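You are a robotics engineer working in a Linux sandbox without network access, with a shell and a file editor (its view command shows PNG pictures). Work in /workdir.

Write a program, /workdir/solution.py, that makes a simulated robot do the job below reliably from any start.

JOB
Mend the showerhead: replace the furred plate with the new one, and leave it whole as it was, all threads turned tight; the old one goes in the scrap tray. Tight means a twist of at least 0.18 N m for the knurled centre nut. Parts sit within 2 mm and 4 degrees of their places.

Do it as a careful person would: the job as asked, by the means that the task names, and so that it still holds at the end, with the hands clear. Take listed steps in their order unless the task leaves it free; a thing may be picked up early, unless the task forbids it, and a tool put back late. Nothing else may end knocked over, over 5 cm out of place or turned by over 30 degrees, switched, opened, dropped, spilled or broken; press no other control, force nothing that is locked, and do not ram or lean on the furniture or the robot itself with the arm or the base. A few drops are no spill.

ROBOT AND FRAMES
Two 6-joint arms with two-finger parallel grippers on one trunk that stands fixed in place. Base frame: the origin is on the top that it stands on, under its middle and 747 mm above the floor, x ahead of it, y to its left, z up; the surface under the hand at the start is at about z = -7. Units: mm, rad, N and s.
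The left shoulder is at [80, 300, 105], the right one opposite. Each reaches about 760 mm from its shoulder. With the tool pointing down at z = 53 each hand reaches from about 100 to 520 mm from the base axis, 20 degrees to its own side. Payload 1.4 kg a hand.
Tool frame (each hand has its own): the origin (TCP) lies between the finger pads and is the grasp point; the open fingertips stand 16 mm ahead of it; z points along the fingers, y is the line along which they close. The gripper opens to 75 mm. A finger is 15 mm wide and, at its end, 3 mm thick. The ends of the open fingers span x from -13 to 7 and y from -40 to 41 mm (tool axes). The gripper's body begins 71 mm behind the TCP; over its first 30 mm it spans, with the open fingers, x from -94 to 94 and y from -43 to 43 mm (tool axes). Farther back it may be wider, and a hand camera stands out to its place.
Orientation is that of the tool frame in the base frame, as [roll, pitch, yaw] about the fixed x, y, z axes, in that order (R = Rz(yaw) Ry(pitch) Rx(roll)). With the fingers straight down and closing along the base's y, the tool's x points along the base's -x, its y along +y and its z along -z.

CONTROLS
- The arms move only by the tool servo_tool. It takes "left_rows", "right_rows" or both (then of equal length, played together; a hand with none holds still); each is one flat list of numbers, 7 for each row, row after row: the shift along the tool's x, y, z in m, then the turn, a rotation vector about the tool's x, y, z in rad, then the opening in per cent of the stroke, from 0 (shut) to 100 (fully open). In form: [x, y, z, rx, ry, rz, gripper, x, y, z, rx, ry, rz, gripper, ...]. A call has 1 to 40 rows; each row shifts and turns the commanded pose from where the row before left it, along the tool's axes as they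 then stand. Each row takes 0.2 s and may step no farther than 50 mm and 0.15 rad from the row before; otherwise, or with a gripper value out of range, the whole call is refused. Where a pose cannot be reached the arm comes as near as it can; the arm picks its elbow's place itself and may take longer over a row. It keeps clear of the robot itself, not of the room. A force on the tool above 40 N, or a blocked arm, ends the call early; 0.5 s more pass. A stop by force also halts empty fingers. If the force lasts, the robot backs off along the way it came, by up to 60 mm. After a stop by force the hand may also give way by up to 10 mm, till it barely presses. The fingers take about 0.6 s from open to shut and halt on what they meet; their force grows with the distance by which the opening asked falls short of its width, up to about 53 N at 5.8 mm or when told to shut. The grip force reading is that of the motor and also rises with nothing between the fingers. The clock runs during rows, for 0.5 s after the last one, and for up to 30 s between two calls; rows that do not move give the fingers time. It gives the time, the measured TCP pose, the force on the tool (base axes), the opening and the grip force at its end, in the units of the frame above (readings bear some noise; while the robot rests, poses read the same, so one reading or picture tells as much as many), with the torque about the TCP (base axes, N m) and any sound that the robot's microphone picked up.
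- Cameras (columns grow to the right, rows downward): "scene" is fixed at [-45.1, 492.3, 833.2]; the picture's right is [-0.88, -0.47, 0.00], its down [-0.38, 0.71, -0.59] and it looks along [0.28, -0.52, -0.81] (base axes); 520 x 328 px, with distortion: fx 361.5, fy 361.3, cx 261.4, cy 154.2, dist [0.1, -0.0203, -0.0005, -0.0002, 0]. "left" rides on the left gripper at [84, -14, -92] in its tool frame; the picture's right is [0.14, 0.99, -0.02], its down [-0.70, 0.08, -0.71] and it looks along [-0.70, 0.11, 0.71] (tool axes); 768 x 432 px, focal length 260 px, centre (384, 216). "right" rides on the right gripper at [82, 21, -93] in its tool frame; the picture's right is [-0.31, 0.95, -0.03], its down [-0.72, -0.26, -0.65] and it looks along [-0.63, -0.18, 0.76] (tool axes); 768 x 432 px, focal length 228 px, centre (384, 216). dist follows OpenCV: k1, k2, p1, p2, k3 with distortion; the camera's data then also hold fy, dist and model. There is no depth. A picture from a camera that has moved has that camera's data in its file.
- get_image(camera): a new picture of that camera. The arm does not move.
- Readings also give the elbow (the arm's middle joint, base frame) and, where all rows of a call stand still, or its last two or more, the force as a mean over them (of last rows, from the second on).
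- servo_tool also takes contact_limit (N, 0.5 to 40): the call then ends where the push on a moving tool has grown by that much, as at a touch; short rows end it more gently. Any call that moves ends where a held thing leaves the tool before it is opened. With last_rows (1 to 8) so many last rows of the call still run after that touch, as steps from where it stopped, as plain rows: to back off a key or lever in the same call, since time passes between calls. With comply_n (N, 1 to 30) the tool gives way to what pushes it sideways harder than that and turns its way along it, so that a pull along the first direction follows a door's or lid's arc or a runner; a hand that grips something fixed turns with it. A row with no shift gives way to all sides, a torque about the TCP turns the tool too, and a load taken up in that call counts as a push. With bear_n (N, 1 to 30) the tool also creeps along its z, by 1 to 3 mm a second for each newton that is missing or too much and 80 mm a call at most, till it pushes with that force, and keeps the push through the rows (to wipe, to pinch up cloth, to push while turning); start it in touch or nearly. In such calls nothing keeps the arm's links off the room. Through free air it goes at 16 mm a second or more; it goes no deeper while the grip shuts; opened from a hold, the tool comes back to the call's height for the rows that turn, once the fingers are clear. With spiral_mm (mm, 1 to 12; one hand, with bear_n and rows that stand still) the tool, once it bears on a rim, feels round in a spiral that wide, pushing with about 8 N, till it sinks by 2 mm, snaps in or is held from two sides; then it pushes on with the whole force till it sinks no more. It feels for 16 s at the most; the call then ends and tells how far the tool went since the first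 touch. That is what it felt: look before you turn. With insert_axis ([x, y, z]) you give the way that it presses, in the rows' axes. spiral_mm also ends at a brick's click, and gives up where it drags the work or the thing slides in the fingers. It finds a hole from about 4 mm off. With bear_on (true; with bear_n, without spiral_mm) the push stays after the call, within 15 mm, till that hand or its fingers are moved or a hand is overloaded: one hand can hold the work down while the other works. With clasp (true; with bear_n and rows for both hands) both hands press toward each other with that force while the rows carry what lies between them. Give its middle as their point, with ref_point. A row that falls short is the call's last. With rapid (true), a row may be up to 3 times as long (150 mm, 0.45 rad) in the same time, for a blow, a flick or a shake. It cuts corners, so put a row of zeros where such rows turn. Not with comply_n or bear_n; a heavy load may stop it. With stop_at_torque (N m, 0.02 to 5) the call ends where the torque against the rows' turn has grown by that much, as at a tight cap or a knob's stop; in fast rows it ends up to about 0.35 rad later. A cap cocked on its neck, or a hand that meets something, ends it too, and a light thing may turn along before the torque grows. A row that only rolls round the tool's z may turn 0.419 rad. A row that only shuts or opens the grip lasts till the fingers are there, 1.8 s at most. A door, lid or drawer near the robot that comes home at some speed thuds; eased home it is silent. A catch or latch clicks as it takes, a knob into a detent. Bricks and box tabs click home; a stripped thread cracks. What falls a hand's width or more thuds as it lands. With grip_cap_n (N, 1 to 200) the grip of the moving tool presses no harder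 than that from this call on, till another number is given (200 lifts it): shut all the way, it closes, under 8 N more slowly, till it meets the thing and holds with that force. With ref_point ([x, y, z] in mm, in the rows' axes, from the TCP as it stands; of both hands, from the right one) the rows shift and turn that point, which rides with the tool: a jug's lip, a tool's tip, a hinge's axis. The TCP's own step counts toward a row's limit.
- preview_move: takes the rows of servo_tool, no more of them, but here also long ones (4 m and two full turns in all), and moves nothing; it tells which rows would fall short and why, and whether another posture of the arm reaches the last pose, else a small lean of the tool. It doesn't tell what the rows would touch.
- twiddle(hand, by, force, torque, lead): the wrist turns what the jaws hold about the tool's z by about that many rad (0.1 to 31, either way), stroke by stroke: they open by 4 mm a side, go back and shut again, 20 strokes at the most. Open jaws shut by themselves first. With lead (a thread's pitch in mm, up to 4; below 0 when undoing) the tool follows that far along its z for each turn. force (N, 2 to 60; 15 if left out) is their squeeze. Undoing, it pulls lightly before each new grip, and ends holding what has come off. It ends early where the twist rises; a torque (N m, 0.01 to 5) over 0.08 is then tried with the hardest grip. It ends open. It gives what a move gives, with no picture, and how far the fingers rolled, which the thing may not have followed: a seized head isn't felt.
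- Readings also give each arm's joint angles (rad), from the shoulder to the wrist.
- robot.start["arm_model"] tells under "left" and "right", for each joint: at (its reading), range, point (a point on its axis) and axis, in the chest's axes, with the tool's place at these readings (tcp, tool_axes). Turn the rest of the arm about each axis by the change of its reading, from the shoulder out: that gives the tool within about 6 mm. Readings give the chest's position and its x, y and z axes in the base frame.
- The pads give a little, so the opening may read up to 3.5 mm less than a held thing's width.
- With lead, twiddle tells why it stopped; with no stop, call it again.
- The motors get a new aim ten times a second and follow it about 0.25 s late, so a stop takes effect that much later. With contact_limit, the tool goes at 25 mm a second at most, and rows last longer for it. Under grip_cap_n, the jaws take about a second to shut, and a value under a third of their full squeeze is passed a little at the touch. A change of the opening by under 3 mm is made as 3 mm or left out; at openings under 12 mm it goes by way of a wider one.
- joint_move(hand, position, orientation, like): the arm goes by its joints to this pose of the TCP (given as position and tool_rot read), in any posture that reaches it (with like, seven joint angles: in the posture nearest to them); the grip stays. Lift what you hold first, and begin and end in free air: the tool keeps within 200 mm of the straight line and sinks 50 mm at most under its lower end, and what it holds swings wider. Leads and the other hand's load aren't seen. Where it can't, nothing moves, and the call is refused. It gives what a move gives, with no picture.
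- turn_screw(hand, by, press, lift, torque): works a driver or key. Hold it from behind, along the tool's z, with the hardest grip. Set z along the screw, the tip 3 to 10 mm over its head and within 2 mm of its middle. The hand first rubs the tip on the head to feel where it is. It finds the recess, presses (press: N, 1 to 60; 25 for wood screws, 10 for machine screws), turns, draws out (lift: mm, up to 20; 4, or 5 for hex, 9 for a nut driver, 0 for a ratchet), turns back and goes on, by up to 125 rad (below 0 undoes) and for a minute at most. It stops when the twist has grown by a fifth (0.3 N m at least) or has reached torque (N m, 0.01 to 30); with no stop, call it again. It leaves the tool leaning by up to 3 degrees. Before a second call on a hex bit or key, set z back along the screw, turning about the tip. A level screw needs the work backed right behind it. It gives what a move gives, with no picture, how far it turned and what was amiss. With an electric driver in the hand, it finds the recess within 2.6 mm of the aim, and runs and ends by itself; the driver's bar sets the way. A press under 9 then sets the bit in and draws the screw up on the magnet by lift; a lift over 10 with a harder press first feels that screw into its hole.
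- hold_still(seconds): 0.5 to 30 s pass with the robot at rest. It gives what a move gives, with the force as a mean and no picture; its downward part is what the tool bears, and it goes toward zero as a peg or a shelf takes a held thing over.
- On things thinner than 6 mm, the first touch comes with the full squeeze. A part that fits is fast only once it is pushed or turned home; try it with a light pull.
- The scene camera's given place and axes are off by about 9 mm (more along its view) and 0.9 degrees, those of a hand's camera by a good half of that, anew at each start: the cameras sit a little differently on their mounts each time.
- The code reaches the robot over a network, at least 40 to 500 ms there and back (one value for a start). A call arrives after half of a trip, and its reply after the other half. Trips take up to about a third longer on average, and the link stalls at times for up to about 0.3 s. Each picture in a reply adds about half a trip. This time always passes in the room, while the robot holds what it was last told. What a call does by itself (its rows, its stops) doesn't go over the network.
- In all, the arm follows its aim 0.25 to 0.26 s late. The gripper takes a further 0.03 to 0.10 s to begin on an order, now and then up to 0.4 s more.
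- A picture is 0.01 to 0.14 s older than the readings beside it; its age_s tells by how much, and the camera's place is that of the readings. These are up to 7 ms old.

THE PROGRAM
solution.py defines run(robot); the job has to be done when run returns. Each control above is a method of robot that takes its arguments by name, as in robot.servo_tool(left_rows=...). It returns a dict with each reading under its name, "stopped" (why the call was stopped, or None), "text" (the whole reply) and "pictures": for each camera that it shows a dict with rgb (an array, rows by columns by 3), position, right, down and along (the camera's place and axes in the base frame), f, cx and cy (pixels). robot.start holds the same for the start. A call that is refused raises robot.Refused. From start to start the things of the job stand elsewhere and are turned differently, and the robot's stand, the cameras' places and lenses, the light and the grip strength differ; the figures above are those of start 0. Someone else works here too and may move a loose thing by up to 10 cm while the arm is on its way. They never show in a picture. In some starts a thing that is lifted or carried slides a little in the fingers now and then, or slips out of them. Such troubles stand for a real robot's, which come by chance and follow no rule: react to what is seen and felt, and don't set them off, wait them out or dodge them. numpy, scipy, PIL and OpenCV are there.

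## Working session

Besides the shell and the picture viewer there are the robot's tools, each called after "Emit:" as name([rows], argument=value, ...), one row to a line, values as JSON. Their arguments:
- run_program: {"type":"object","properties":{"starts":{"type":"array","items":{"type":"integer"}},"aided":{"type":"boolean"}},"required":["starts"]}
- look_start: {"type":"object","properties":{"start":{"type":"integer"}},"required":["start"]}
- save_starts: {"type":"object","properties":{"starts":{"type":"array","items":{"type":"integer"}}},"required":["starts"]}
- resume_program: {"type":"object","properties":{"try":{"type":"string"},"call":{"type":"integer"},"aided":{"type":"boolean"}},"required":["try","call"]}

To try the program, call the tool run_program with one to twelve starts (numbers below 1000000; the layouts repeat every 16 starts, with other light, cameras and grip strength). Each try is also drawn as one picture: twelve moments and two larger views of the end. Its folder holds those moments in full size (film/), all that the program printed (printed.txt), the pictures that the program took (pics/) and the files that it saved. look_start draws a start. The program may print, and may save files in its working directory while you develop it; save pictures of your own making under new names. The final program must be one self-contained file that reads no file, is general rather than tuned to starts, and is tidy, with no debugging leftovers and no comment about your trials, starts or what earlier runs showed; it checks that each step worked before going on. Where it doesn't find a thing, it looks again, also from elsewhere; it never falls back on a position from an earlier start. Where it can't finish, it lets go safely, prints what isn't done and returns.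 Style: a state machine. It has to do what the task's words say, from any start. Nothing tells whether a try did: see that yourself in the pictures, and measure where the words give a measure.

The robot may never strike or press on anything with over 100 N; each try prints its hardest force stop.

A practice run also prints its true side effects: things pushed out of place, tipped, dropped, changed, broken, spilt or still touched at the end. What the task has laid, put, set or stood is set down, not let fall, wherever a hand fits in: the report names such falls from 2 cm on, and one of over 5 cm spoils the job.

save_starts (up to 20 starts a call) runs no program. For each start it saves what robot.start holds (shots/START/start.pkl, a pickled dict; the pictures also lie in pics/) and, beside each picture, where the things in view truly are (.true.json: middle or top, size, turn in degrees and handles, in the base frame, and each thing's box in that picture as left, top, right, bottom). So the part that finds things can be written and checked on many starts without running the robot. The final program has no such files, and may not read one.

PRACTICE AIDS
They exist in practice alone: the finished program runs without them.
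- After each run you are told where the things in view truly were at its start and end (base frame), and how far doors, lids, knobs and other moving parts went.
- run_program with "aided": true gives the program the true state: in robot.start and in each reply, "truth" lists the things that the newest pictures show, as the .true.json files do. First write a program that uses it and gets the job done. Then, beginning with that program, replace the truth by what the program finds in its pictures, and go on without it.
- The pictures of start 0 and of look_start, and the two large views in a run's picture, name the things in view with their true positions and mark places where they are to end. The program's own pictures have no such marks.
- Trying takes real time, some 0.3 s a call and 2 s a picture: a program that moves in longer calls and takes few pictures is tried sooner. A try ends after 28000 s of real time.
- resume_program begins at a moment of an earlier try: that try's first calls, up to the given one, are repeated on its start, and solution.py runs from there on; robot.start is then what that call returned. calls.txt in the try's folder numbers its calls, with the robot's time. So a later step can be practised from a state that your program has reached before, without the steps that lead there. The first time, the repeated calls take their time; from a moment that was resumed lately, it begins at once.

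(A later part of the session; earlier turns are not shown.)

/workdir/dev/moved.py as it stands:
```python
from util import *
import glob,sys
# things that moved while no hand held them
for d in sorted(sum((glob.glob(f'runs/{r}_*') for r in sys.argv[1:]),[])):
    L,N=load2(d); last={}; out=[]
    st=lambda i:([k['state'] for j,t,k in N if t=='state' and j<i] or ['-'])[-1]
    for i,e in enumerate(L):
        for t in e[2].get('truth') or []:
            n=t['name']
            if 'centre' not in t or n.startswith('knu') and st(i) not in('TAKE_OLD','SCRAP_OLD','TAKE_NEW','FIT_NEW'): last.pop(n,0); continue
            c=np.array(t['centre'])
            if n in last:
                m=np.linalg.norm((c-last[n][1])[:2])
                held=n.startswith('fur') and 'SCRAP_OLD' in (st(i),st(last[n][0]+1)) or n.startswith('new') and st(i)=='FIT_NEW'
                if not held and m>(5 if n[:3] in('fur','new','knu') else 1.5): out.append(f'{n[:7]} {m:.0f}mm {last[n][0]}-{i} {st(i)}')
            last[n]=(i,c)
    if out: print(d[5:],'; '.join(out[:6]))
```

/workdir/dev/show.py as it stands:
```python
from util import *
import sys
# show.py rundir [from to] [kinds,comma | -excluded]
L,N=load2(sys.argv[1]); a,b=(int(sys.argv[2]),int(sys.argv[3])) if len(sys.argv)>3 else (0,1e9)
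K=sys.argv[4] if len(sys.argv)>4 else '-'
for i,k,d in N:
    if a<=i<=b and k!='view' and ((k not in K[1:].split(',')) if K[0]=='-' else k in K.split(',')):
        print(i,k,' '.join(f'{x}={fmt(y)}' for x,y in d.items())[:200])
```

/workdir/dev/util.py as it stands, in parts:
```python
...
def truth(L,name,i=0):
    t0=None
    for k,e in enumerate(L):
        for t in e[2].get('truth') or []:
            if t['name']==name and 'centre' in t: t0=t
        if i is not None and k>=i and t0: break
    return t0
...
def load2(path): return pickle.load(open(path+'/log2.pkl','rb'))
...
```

Emit:
run_program(starts=[3204,3208,4800,4801,4802,4804,4815,4812,4810,4807,4813,4805], aided=true)

```text
start 3204: the program ran to its end; ended at 996 s after 485 calls; force stops 0; side effects: none; picture: runs/030_start3204/film.png
truly, at the start (base frame, mm): new plate middle [208.0, 326.0, 2.0], turned -18.0 degrees; knurled centre nut middle [398.0, 218.0, 78.0], turned -105.0 degrees; furred plate middle [398.0, 218.0, 59.0], turned -105.0 degrees; scrap tray top [232.0, -110.0, -4.0], turned -114.0 degrees; polishing cloth middle [585.0, -412.0, 2.0], turned -111.0 degrees; scrap tray middle [232.0, -110.0, 5.0], turned -114.0 degrees; leaflet middle [624.0, 19.0, 128.0], turned -99.0 degrees
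truly, at the end (base frame, mm): new plate middle [397.0, 218.0, 59.0], turned 107.0 degrees; knurled centre nut middle [398.0, 218.0, 78.0], turned -30.0 degrees; furred plate middle [230.0, -112.0, 6.0], turned 51.0 degrees; scrap tray top [232.0, -110.0, -4.0], turned -114.0 degrees; scrap tray middle [232.0, -110.0, 5.0], turned -114.0 degrees; polishing cloth middle [585.0, -412.0, 2.0], turned -111.0 degrees
Trouble while finding the parts: the plates and the tray were not all seen.
The showerhead is mended.

start 3208: the program ran to its end; ended at 744 s after 466 calls; force stops 0; side effects: none; picture: runs/030_start3208/film.png
truly, at the start (base frame, mm): new plate middle [305.0, 233.0, 1.0], turned -109.0 degrees; knurled centre nut middle [332.0, 44.0, 71.0], turned 135.0 degrees; furred plate middle [332.0, 44.0, 53.0], turned -80.0 degrees; scrap tray top [370.0, -342.0, -4.0], turned -49.0 degrees; scrap tray middle [370.0, -342.0, 4.0], turned -49.0 degrees; cream cleaner middle [547.0, 596.0, 92.0], turned -91.0 degrees; leaflet middle [602.0, -21.0, 115.0], turned -66.0 degrees; cream cleaner flip lid middle [547.0, 596.0, 197.0], turned to -0.0 degrees (shut 0.0, open 150.0); polishing cloth middle [760.0, -445.0, 2.0], turned -86.0 degrees
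truly, at the end (base frame, mm): new plate middle [332.0, 45.0, 53.0], turned -57.0 degrees; knurled centre nut middle [332.0, 44.0, 70.0], turned -71.0 degrees; furred plate middle [366.0, -341.0, 5.0], turned 94.0 degrees; scrap tray top [370.0, -342.0, -4.0], turned -49.0 degrees; scrap tray middle [370.0, -342.0, 4.0], turned -49.0 degrees; cream cleaner middle [547.0, 596.0, 92.0], turned -91.0 degrees
truly, parts that move: cream cleaner flip lid turns from 0 (shut) to 150 (open) degrees: -0 at the start, -0 to -0 on the way, -0 at the end
The showerhead is mended.

start 4800: the program ran to its end; ended at 929 s after 502 calls; force stops 0; side effects: none; picture: runs/030_start4800/film.png
truly, at the start (base frame, mm): new plate middle [214.0, 308.0, 3.0], turned -82.0 degrees; knurled centre nut middle [253.0, 119.0, 77.0], turned -91.0 degrees; furred plate middle [253.0, 119.0, 58.0], turned -83.0 degrees; scrap tray top [239.0, -238.0, -3.0], turned -117.0 degrees; scrap tray middle [239.0, -238.0, 5.0], turned -117.0 degrees; polishing cloth middle [657.0, -396.0, 3.0], turned -89.0 degrees; leaflet middle [548.0, 10.0, 136.0], turned -92.0 degrees; cream cleaner middle [496.0, 650.0, 95.0], turned -58.0 degrees
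truly, at the end (base frame, mm): new plate middle [253.0, 119.0, 58.0], turned -82.0 degrees; knurled centre nut middle [253.0, 119.0, 76.0], turned -39.0 degrees; furred plate middle [236.0, -243.0, 7.0], turned 133.0 degrees; scrap tray top [239.0, -238.0, -3.0], turned -117.0 degrees; scrap tray middle [239.0, -238.0, 5.0], turned -117.0 degrees; cream cleaner flip lid middle [496.0, 650.0, 202.0], turned to -0.0 degrees (shut 0.0, open 150.0); cream cleaner middle [496.0, 650.0, 95.0], turned -58.0 degrees
truly, parts that move: cream cleaner flip lid turns from 0 (shut) to 150 (open) degrees: -0 at the start, -0 to -0 on the way, -0 at the end
The showerhead is mended.

start 4801: the program ran to its end; ended at 823 s after 437 calls; force stops 0; side effects: none; picture: runs/030_start4801/film.png
truly, at the start (base frame, mm): new plate middle [252.0, 413.0, 8.0], turned 167.0 degrees; knurled centre nut middle [290.0, 218.0, 83.0], turned -159.0 degrees; furred plate middle [290.0, 218.0, 64.0], turned -76.0 degrees; scrap tray top [393.0, -83.0, 2.0], turned -96.0 degrees; scrap tray middle [393.0, -83.0, 11.0], turned -96.0 degrees; cream cleaner middle [496.0, 795.0, 96.0], turned -105.0 degrees; cream cleaner flip lid middle [495.0, 795.0, 198.0], turned to -0.0 degrees (shut 0.0, open 150.0); polishing cloth middle [759.0, -240.0, 8.0], turned -82.0 degrees
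truly, at the end (base frame, mm): new plate middle [290.0, 218.0, 64.0], turned -163.0 degrees; knurled centre nut middle [290.0, 218.0, 82.0], turned -45.0 degrees; furred plate middle [394.0, -89.0, 12.0], turned 116.0 degrees; scrap tray top [393.0, -83.0, 2.0], turned -96.0 degrees; scrap tray middle [393.0, -83.0, 11.0], turned -96.0 degrees
truly, parts that move: cream cleaner flip lid turns from 0 (shut) to 150 (open) degrees: -0 at the start, -0 to -0 on the way, -0 at the end
The showerhead is mended.

start 4802: the program ran to its end; ended at 813 s after 475 calls; force stops 0; side effects: none; picture: runs/030_start4802/film.png
truly, at the start (base frame, mm): new plate middle [307.0, 363.0, 2.0], turned -75.0 degrees; knurled centre nut middle [260.0, 147.0, 72.0], turned 144.0 degrees; furred plate middle [260.0, 147.0, 55.0], turned -89.0 degrees; scrap tray top [259.0, -210.0, -3.0], turned -70.0 degrees; scrap tray middle [259.0, -210.0, 5.0], turned -70.0 degrees; polishing cloth middle [606.0, -404.0, 3.0], turned -95.0 degrees; leaflet middle [497.0, -10.0, 118.0], turned -103.0 degrees; cream cleaner middle [633.0, 585.0, 88.0], turned -86.0 degrees
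truly, at the end (base frame, mm): new plate middle [260.0, 147.0, 55.0], turned -47.0 degrees; knurled centre nut middle [260.0, 147.0, 72.0], turned 55.0 degrees; scrap tray middle [259.0, -210.0, 5.0], turned -70.0 degrees; polishing cloth middle [606.0, -404.0, 3.0], turned -95.0 degrees
truly, parts that move: cream cleaner flip lid turns from 0 (shut) to 150 (open) degrees: -0 at the start, -0 to -0 on the way, -0 at the end
The showerhead is mended.

start 4804: the program ran to its end; ended at 859 s after 522 calls; force stops 0; side effects: none; picture: runs/030_start4804/film.png
truly, at the start (base frame, mm): new plate middle [208.0, 326.0, 2.0], turned -18.0 degrees; knurled centre nut middle [398.0, 218.0, 78.0], turned -105.0 degrees; furred plate middle [398.0, 218.0, 59.0], turned -105.0 degrees; scrap tray top [232.0, -110.0, -4.0], turned -114.0 degrees; polishing cloth middle [585.0, -412.0, 2.0], turned -111.0 degrees; scrap tray middle [232.0, -110.0, 5.0], turned -114.0 degrees; leaflet middle [624.0, 19.0, 128.0], turned -99.0 degrees
truly, at the end (base frame, mm): new plate middle [397.0, 218.0, 59.0], turned 27.0 degrees; knurled centre nut middle [398.0, 218.0, 78.0], turned -33.0 degrees; furred plate middle [232.0, -113.0, 6.0], turned 51.0 degrees; scrap tray top [232.0, -110.0, -4.0], turned -114.0 degrees; scrap tray middle [232.0, -110.0, 5.0], turned -114.0 degrees; polishing cloth middle [585.0, -412.0, 2.0], turned -111.0 degrees
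Trouble while taking the new plate: the new plate does not lie as it was last seen.
Trouble while starting the nut on its thread: the nut sits askew in the fingers.
The showerhead is mended.

start 4815: the program ran to its end; ended at 704 s after 433 calls; force stops 0; side effects: none; picture: runs/030_start4815/film.png
truly, at the start (base frame, mm): new plate middle [199.0, 216.0, 8.0], turned 71.0 degrees; knurled centre nut middle [351.0, 128.0, 78.0], turned -89.0 degrees; furred plate middle [351.0, 128.0, 61.0], turned -89.0 degrees; scrap tray top [375.0, -232.0, 3.0], turned -116.0 degrees; scrap tray middle [375.0, -232.0, 12.0], turned -116.0 degrees; leaflet middle [604.0, 102.0, 128.0], turned -79.0 degrees; polishing cloth middle [704.0, -419.0, 9.0], turned -95.0 degrees
truly, at the end (base frame, mm): new plate middle [350.0, 128.0, 61.0], turned 170.0 degrees; knurled centre nut middle [351.0, 128.0, 78.0], turned -1.0 degrees; furred plate middle [373.0, -232.0, 12.0], turned 100.0 degrees; scrap tray top [375.0, -232.0, 3.0], turned -116.0 degrees; scrap tray middle [375.0, -232.0, 12.0], turned -116.0 degrees
Trouble while taking the new plate: the new plate does not lie as it was last seen.
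The showerhead is mended.

start 4812: the program ran to its end; ended at 842 s after 498 calls; force stops 0; side effects: none; picture: runs/030_start4812/film.png
truly, at the start (base frame, mm): new plate middle [235.0, -196.0, 5.0], turned -87.0 degrees; knurled centre nut middle [347.0, 77.0, 84.0], turned -122.0 degrees; furred plate middle [347.0, 77.0, 64.0], turned -102.0 degrees; scrap tray top [391.0, 362.0, -2.0], turned -109.0 degrees; scrap tray middle [391.0, 362.0, 8.0], turned -109.0 degrees; leaflet middle [564.0, -152.0, 124.0], turned -83.0 degrees; polishing cloth middle [559.0, -547.0, 4.0], turned -108.0 degrees; cream cleaner middle [795.0, 434.0, 99.0], turned -86.0 degrees
truly, at the end (base frame, mm): new plate middle [347.0, 78.0, 64.0], turned 69.0 degrees; knurled centre nut middle [347.0, 77.0, 83.0], turned -54.0 degrees; furred plate middle [390.0, 363.0, 9.0], turned -134.0 degrees; scrap tray top [391.0, 362.0, -2.0], turned -109.0 degrees; scrap tray middle [391.0, 362.0, 8.0], turned -109.0 degrees; polishing cloth middle [559.0, -547.0, 4.0], turned -108.0 degrees
The showerhead is mended.

start 4810: the program ran to its end; ended at 866 s after 521 calls; force stops 0; side effects: none; picture: runs/030_start4810/film.png
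truly, at the start (base frame, mm): new plate middle [149.0, 156.0, 4.0], turned -71.0 degrees; knurled centre nut middle [339.0, 22.0, 80.0], turned -115.0 degrees; furred plate middle [339.0, 22.0, 60.0], turned -93.0 degrees; scrap tray top [324.0, -347.0, -2.0], turned -118.0 degrees; scrap tray middle [324.0, -347.0, 6.0], turned -118.0 degrees; leaflet middle [574.0, 7.0, 136.0], turned -94.0 degrees; polishing cloth middle [652.0, -553.0, 4.0], turned -99.0 degrees; cream cleaner middle [708.0, 551.0, 99.0], turned -24.0 degrees
truly, at the end (base frame, mm): new plate middle [339.0, 23.0, 60.0], turned -12.0 degrees; knurled centre nut middle [339.0, 22.0, 78.0], turned -54.0 degrees; furred plate middle [321.0, -350.0, 8.0], turned 87.0 degrees; scrap tray top [324.0, -347.0, -2.0], turned -118.0 degrees; scrap tray middle [324.0, -347.0, 6.0], turned -118.0 degrees
The showerhead is mended.

start 4807: the program ran to its end; ended at 859 s after 570 calls; force stops 0; side effects: none; picture: runs/030_start4807/film.png
truly, at the start (base frame, mm): new plate middle [455.0, 245.0, 2.0], turned 50.0 degrees; knurled centre nut middle [375.0, 77.0, 79.0], turned 105.0 degrees; furred plate middle [375.0, 77.0, 60.0], turned -101.0 degrees; scrap tray top [264.0, -308.0, -5.0], turned -122.0 degrees; scrap tray middle [264.0, -308.0, 3.0], turned -122.0 degrees; leaflet middle [652.0, -137.0, 131.0], turned -104.0 degrees; polishing cloth middle [604.0, -539.0, 1.0], turned -107.0 degrees; cream cleaner middle [767.0, 459.0, 94.0], turned -106.0 degrees
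truly, at the end (base frame, mm): new plate middle [375.0, 77.0, 60.0], turned 107.0 degrees; knurled centre nut middle [375.0, 77.0, 79.0], turned -18.0 degrees; furred plate middle [261.0, -310.0, 5.0], turned 95.0 degrees; scrap tray top [264.0, -308.0, -5.0], turned -122.0 degrees; scrap tray middle [264.0, -308.0, 3.0], turned -122.0 degrees; polishing cloth middle [604.0, -539.0, 1.0], turned -107.0 degrees
truly, parts that move: cream cleaner flip lid turns from 0 (shut) to 150 (open) degrees: -0 at the start, -0 to -0 on the way, -0 at the end
Trouble while laying the furred plate in the tray: the furred plate slipped out of the fingers.
Trouble while starting the nut on its thread: the nut slipped out of the fingers.
Trouble while taking the nut: the nut is not where it was.
The showerhead is mended.

start 4813: the program ran to its end; ended at 682 s after 416 calls; force stops 0; side effects: none; picture: runs/030_start4813/film.png
truly, at the start (base frame, mm): new plate middle [299.0, 190.0, 8.0], turned 25.0 degrees; knurled centre nut middle [360.0, 25.0, 82.0], turned 74.0 degrees; furred plate middle [360.0, 25.0, 62.0], turned -94.0 degrees; scrap tray top [358.0, -305.0, 2.0], turned -88.0 degrees; scrap tray middle [358.0, -305.0, 11.0], turned -88.0 degrees; leaflet middle [660.0, 4.0, 131.0], turned -82.0 degrees; polishing cloth middle [663.0, -554.0, 8.0], turned -100.0 degrees
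truly, at the end (base frame, mm): new plate middle [360.0, 26.0, 62.0], turned 88.0 degrees; knurled centre nut middle [360.0, 25.0, 80.0], turned -87.0 degrees; furred plate middle [350.0, -308.0, 12.0], turned 94.0 degrees; scrap tray top [358.0, -305.0, 2.0], turned -88.0 degrees; scrap tray middle [358.0, -305.0, 11.0], turned -88.0 degrees
The showerhead is mended.

start 4805: the program ran to its end; ended at 935 s after 539 calls; force stops 0; side effects: none; picture: runs/030_start4805/film.png
truly, at the start (base frame, mm): new plate middle [277.0, 281.0, 9.0], turned 68.0 degrees; knurled centre nut middle [351.0, 75.0, 81.0], turned -153.0 degrees; furred plate middle [351.0, 75.0, 62.0], turned -82.0 degrees; scrap tray top [345.0, -284.0, 4.0], turned -105.0 degrees; scrap tray middle [345.0, -284.0, 13.0], turned -105.0 degrees; leaflet middle [558.0, 146.0, 124.0], turned -85.0 degrees; polishing cloth middle [761.0, -432.0, 10.0], turned -88.0 degrees; cream cleaner middle [662.0, 641.0, 98.0], turned -86.0 degrees; cream cleaner flip lid middle [662.0, 641.0, 202.0], turned to -0.0 degrees (shut 0.0, open 150.0)
truly, at the end (base frame, mm): new plate middle [352.0, 75.0, 62.0], turned 113.0 degrees; knurled centre nut middle [351.0, 75.0, 79.0], turned 40.0 degrees; furred plate middle [345.0, -285.0, 13.0], turned 113.0 degrees; scrap tray top [345.0, -284.0, 4.0], turned -105.0 degrees; scrap tray middle [345.0, -284.0, 13.0], turned -105.0 degrees; leaflet middle [558.0, 146.0, 124.0], turned -85.0 degrees
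truly, parts that move: cream cleaner flip lid turns from 0 (shut) to 150 (open) degrees: -0 at the start, -0 to -0 on the way, -0 at the end
Trouble while laying the furred plate in the tray: the furred plate slipped out of the fingers.
Trouble while laying the furred plate in the tray: the furred plate slipped out of the fingers.
The showerhead is mended.
```

```bash
cd /workdir && rm -rf dev/parts_v2 && cp -r dev/parts dev/parts_v2 && python dev/moved.py 030; cat > dev/an_tight.py <<'E'
from util import *
import glob,sys
for d in sorted(sum((glob.glob(f'runs/{r}_*') for r in sys.argv[1:]),[])):
    L,N=load2(d); T=[(j,k) for j,t,k in N if t=='tight']; K=lambda j:truth(L,'knurled centre nut',j)
    st=[(j,k) for j,t,k in N if t=='stroke' and k['stopped']]
    print(d[9:],'in',sum(t=='in' for j,t,k in N),'on',sum(t=='on' for j,t,k in N),'stops',[K(j)['yaw'] if K(j) else 0 for j,k in st],'tq',*['%.2f'%k['twist']+('/%d'%K(j)['yaw'] if K(j) else '') for j,k in T[-7:]],'n',len(T),'room',[round(k['room'] or 0) for j,t,k in N if t=='scrapped'])
E
python dev/an_tight.py 030; python dev/show.py runs/030_start4804 320 430 load,on,trouble | cut -c1-110
```

```text
030_start4804 furred  5mm 245-246 TAKE_OLD; new pla 59mm 283-284 TAKE_NEW
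030_start4815 new pla 32mm 261-262 TAKE_NEW; new pla 45mm 262-263 TAKE_NEW
start3204 in 1 on 1 stops [-30.0] tq 0.13/-30 0.41/-30 n 2 room [77, 77]
start3208 in 1 on 5 stops [-67.0] tq 0.10/-67 0.27/-68 0.30/-69 0.39/-70 0.40/-71 n 5 room [73, 74]
start4800 in 1 on 1 stops [-37.0] tq 0.20/-37 0.27/-37 0.34/-38 0.43/-39 n 4 room [79, 79]
start4801 in 1 on 1 stops [-40.0] tq 0.18/-40 0.33/-41 0.35/-42 0.40/-43 0.38/-44 0.41/-45 n 6 room [71, 71]
start4802 in 1 on 3 stops [57.0] tq -0.06/57 0.13/57 0.19/57 0.32/57 0.32/57 0.31/56 0.41/55 n 7 room [74, 74]
start4804 in 1 on 2 stops [-32.0] tq 0.23/-32 0.31/-32 0.37/-32 0.36/-33 0.43/-33 n 5 room [79, 74]
start4805 in 2 on 1 stops [44.0] tq 0.18/43 0.21/43 0.26/43 0.36/42 0.31/42 0.36/41 0.45/40 n 17 room [73, 72]
start4807 in 3 on 2 stops [-18.0] tq 0.21/-18 0.07/-18 0.10/-18 0.24/-18 0.25/-18 0.33/-18 0.42/-18 n 14 room [70, 68]
start4810 in 1 on 1 stops [-52.0] tq 0.16/-52 0.07/-52 0.05/-52 0.23/-52 0.24/-52 0.28/-53 0.40/-54 n 10 room [76, 75]
start4812 in 1 on 1 stops [-52.0] tq 0.17/-52 0.39/-52 0.39/-53 0.46/-54 n 4 room [69, 69]
start4813 in 1 on 1 stops [-86.0] tq 0.26/-86 0.26/-86 0.43/-87 n 3 room [76, 74]
start4815 in 1 on 1 stops [2.0] tq 0.19/2 0.27/1 0.31/1 0.24/0 0.47/-1 n 5 room [73, 73]
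352 load load={nut [7.0 -1.2 -1.3] [-0.01 -0.00 -1.00] 1} q=0.67
355 load load={nut [6.6 -1.2 -1.0] [-0.01 -0.00 -1.00] 1} q=0.689
366 load load={nut [5.8 -1.2 0.1] [-0.01 -0.00 -1.00] 1} q=0.699
366 on err=[-8.2 2.4 -0.1] sunk=1.1 perched=1.07
366 trouble text=the nut sits askew in the fingers
369 load load={nut [6.3 -0.5 -0.4] [-0.01 -0.00 -1.00] 1} q=0.659
397 load load={nut [-0.0 -0.2 2.2] [-0.00 0.00 -1.00] 1} q=0.764
400 load load={nut [-0.1 -0.1 2.3] [-0.00 0.00 -1.00] 1} q=0.759
414 load load={nut [-0.6 0.2 3.5] [-0.00 0.00 -1.00] 1} q=0.723
414 on err=[-0.74 -0.90 0.01] sunk=1 perched=0.973
```

View /workdir/runs/030_start4802/film.png

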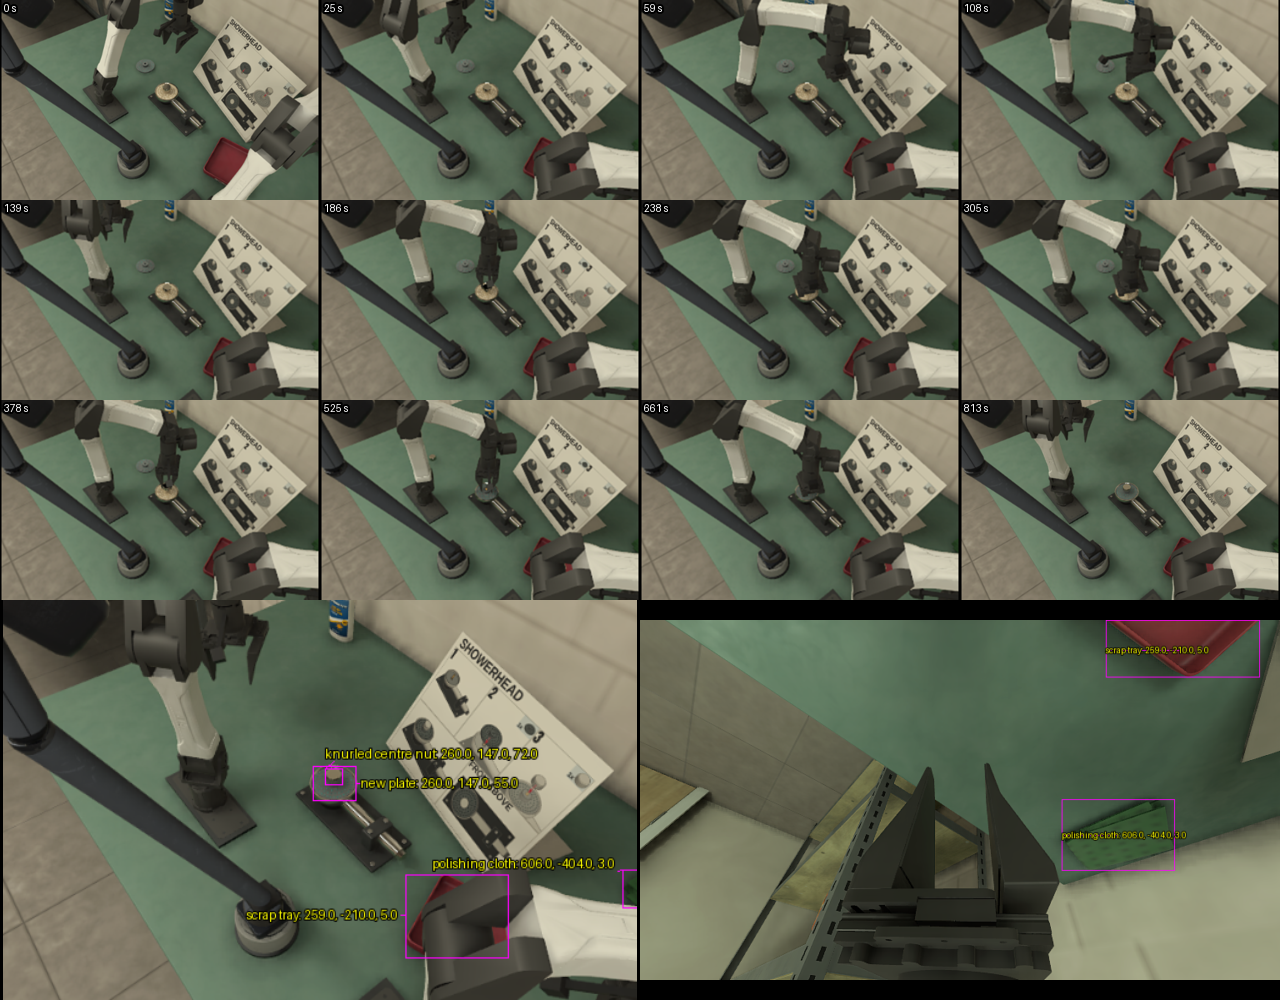

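```bash
cd /workdir && ls dev dev/parts && wc -l dev/parts/* && cat dev/build.sh
```

```text
dev:
a1.py
a10.py
a11.py
a12.py
a13.py
a2.py
a3.py
a4.py
a5.py
a6.py
a7.py
a8.py
a9.py
an112.py
an_phase.py
an_start.py
an_tight.py
an_top.py
an_tray.py
build.sh
calls.py
crop.py
debug_tail.py
ed.py
kin.py
lay.py
m1.png
m2.png
mk_nutset.py
mont.py
moved.py
nutset.pkl
parts
parts_v1
parts_v2
pics.py
res.py
shots.py
show.py
smoke.py
solution_v1.py
summ.py
t_blob.py
t_stray.py
t_survey.py
t_tray.py
util.py
x1.py
x2.py
x_a.py
x_base.py
x_cap.py
x_drop.py
x_mot.py
x_phase.py
x_slip.py
x_tip.py

dev/parts:
10_head.py
20_view.py
22_plate.py
24_nut.py
26_tray.py
30_arm.py
40_bench.py
50_job.py
  109 dev/parts/10_head.py
   87 dev/parts/20_view.py
  124 dev/parts/22_plate.py
   79 dev/parts/24_nut.py
   35 dev/parts/26_tray.py
  279 dev/parts/30_arm.py
  338 dev/parts/40_bench.py
  421 dev/parts/50_job.py
 1472 total
#!/bin/bash
cd /workdir
if [ "$1" = final ]; then cat dev/parts/*.py | grep -v '#DBG' > solution.py; else cat dev/parts/*.py dev/debug_tail.py > solution.py; fi
python -c "import ast;ast.parse(open('solution.py').read())" && wc -l solution.py
```

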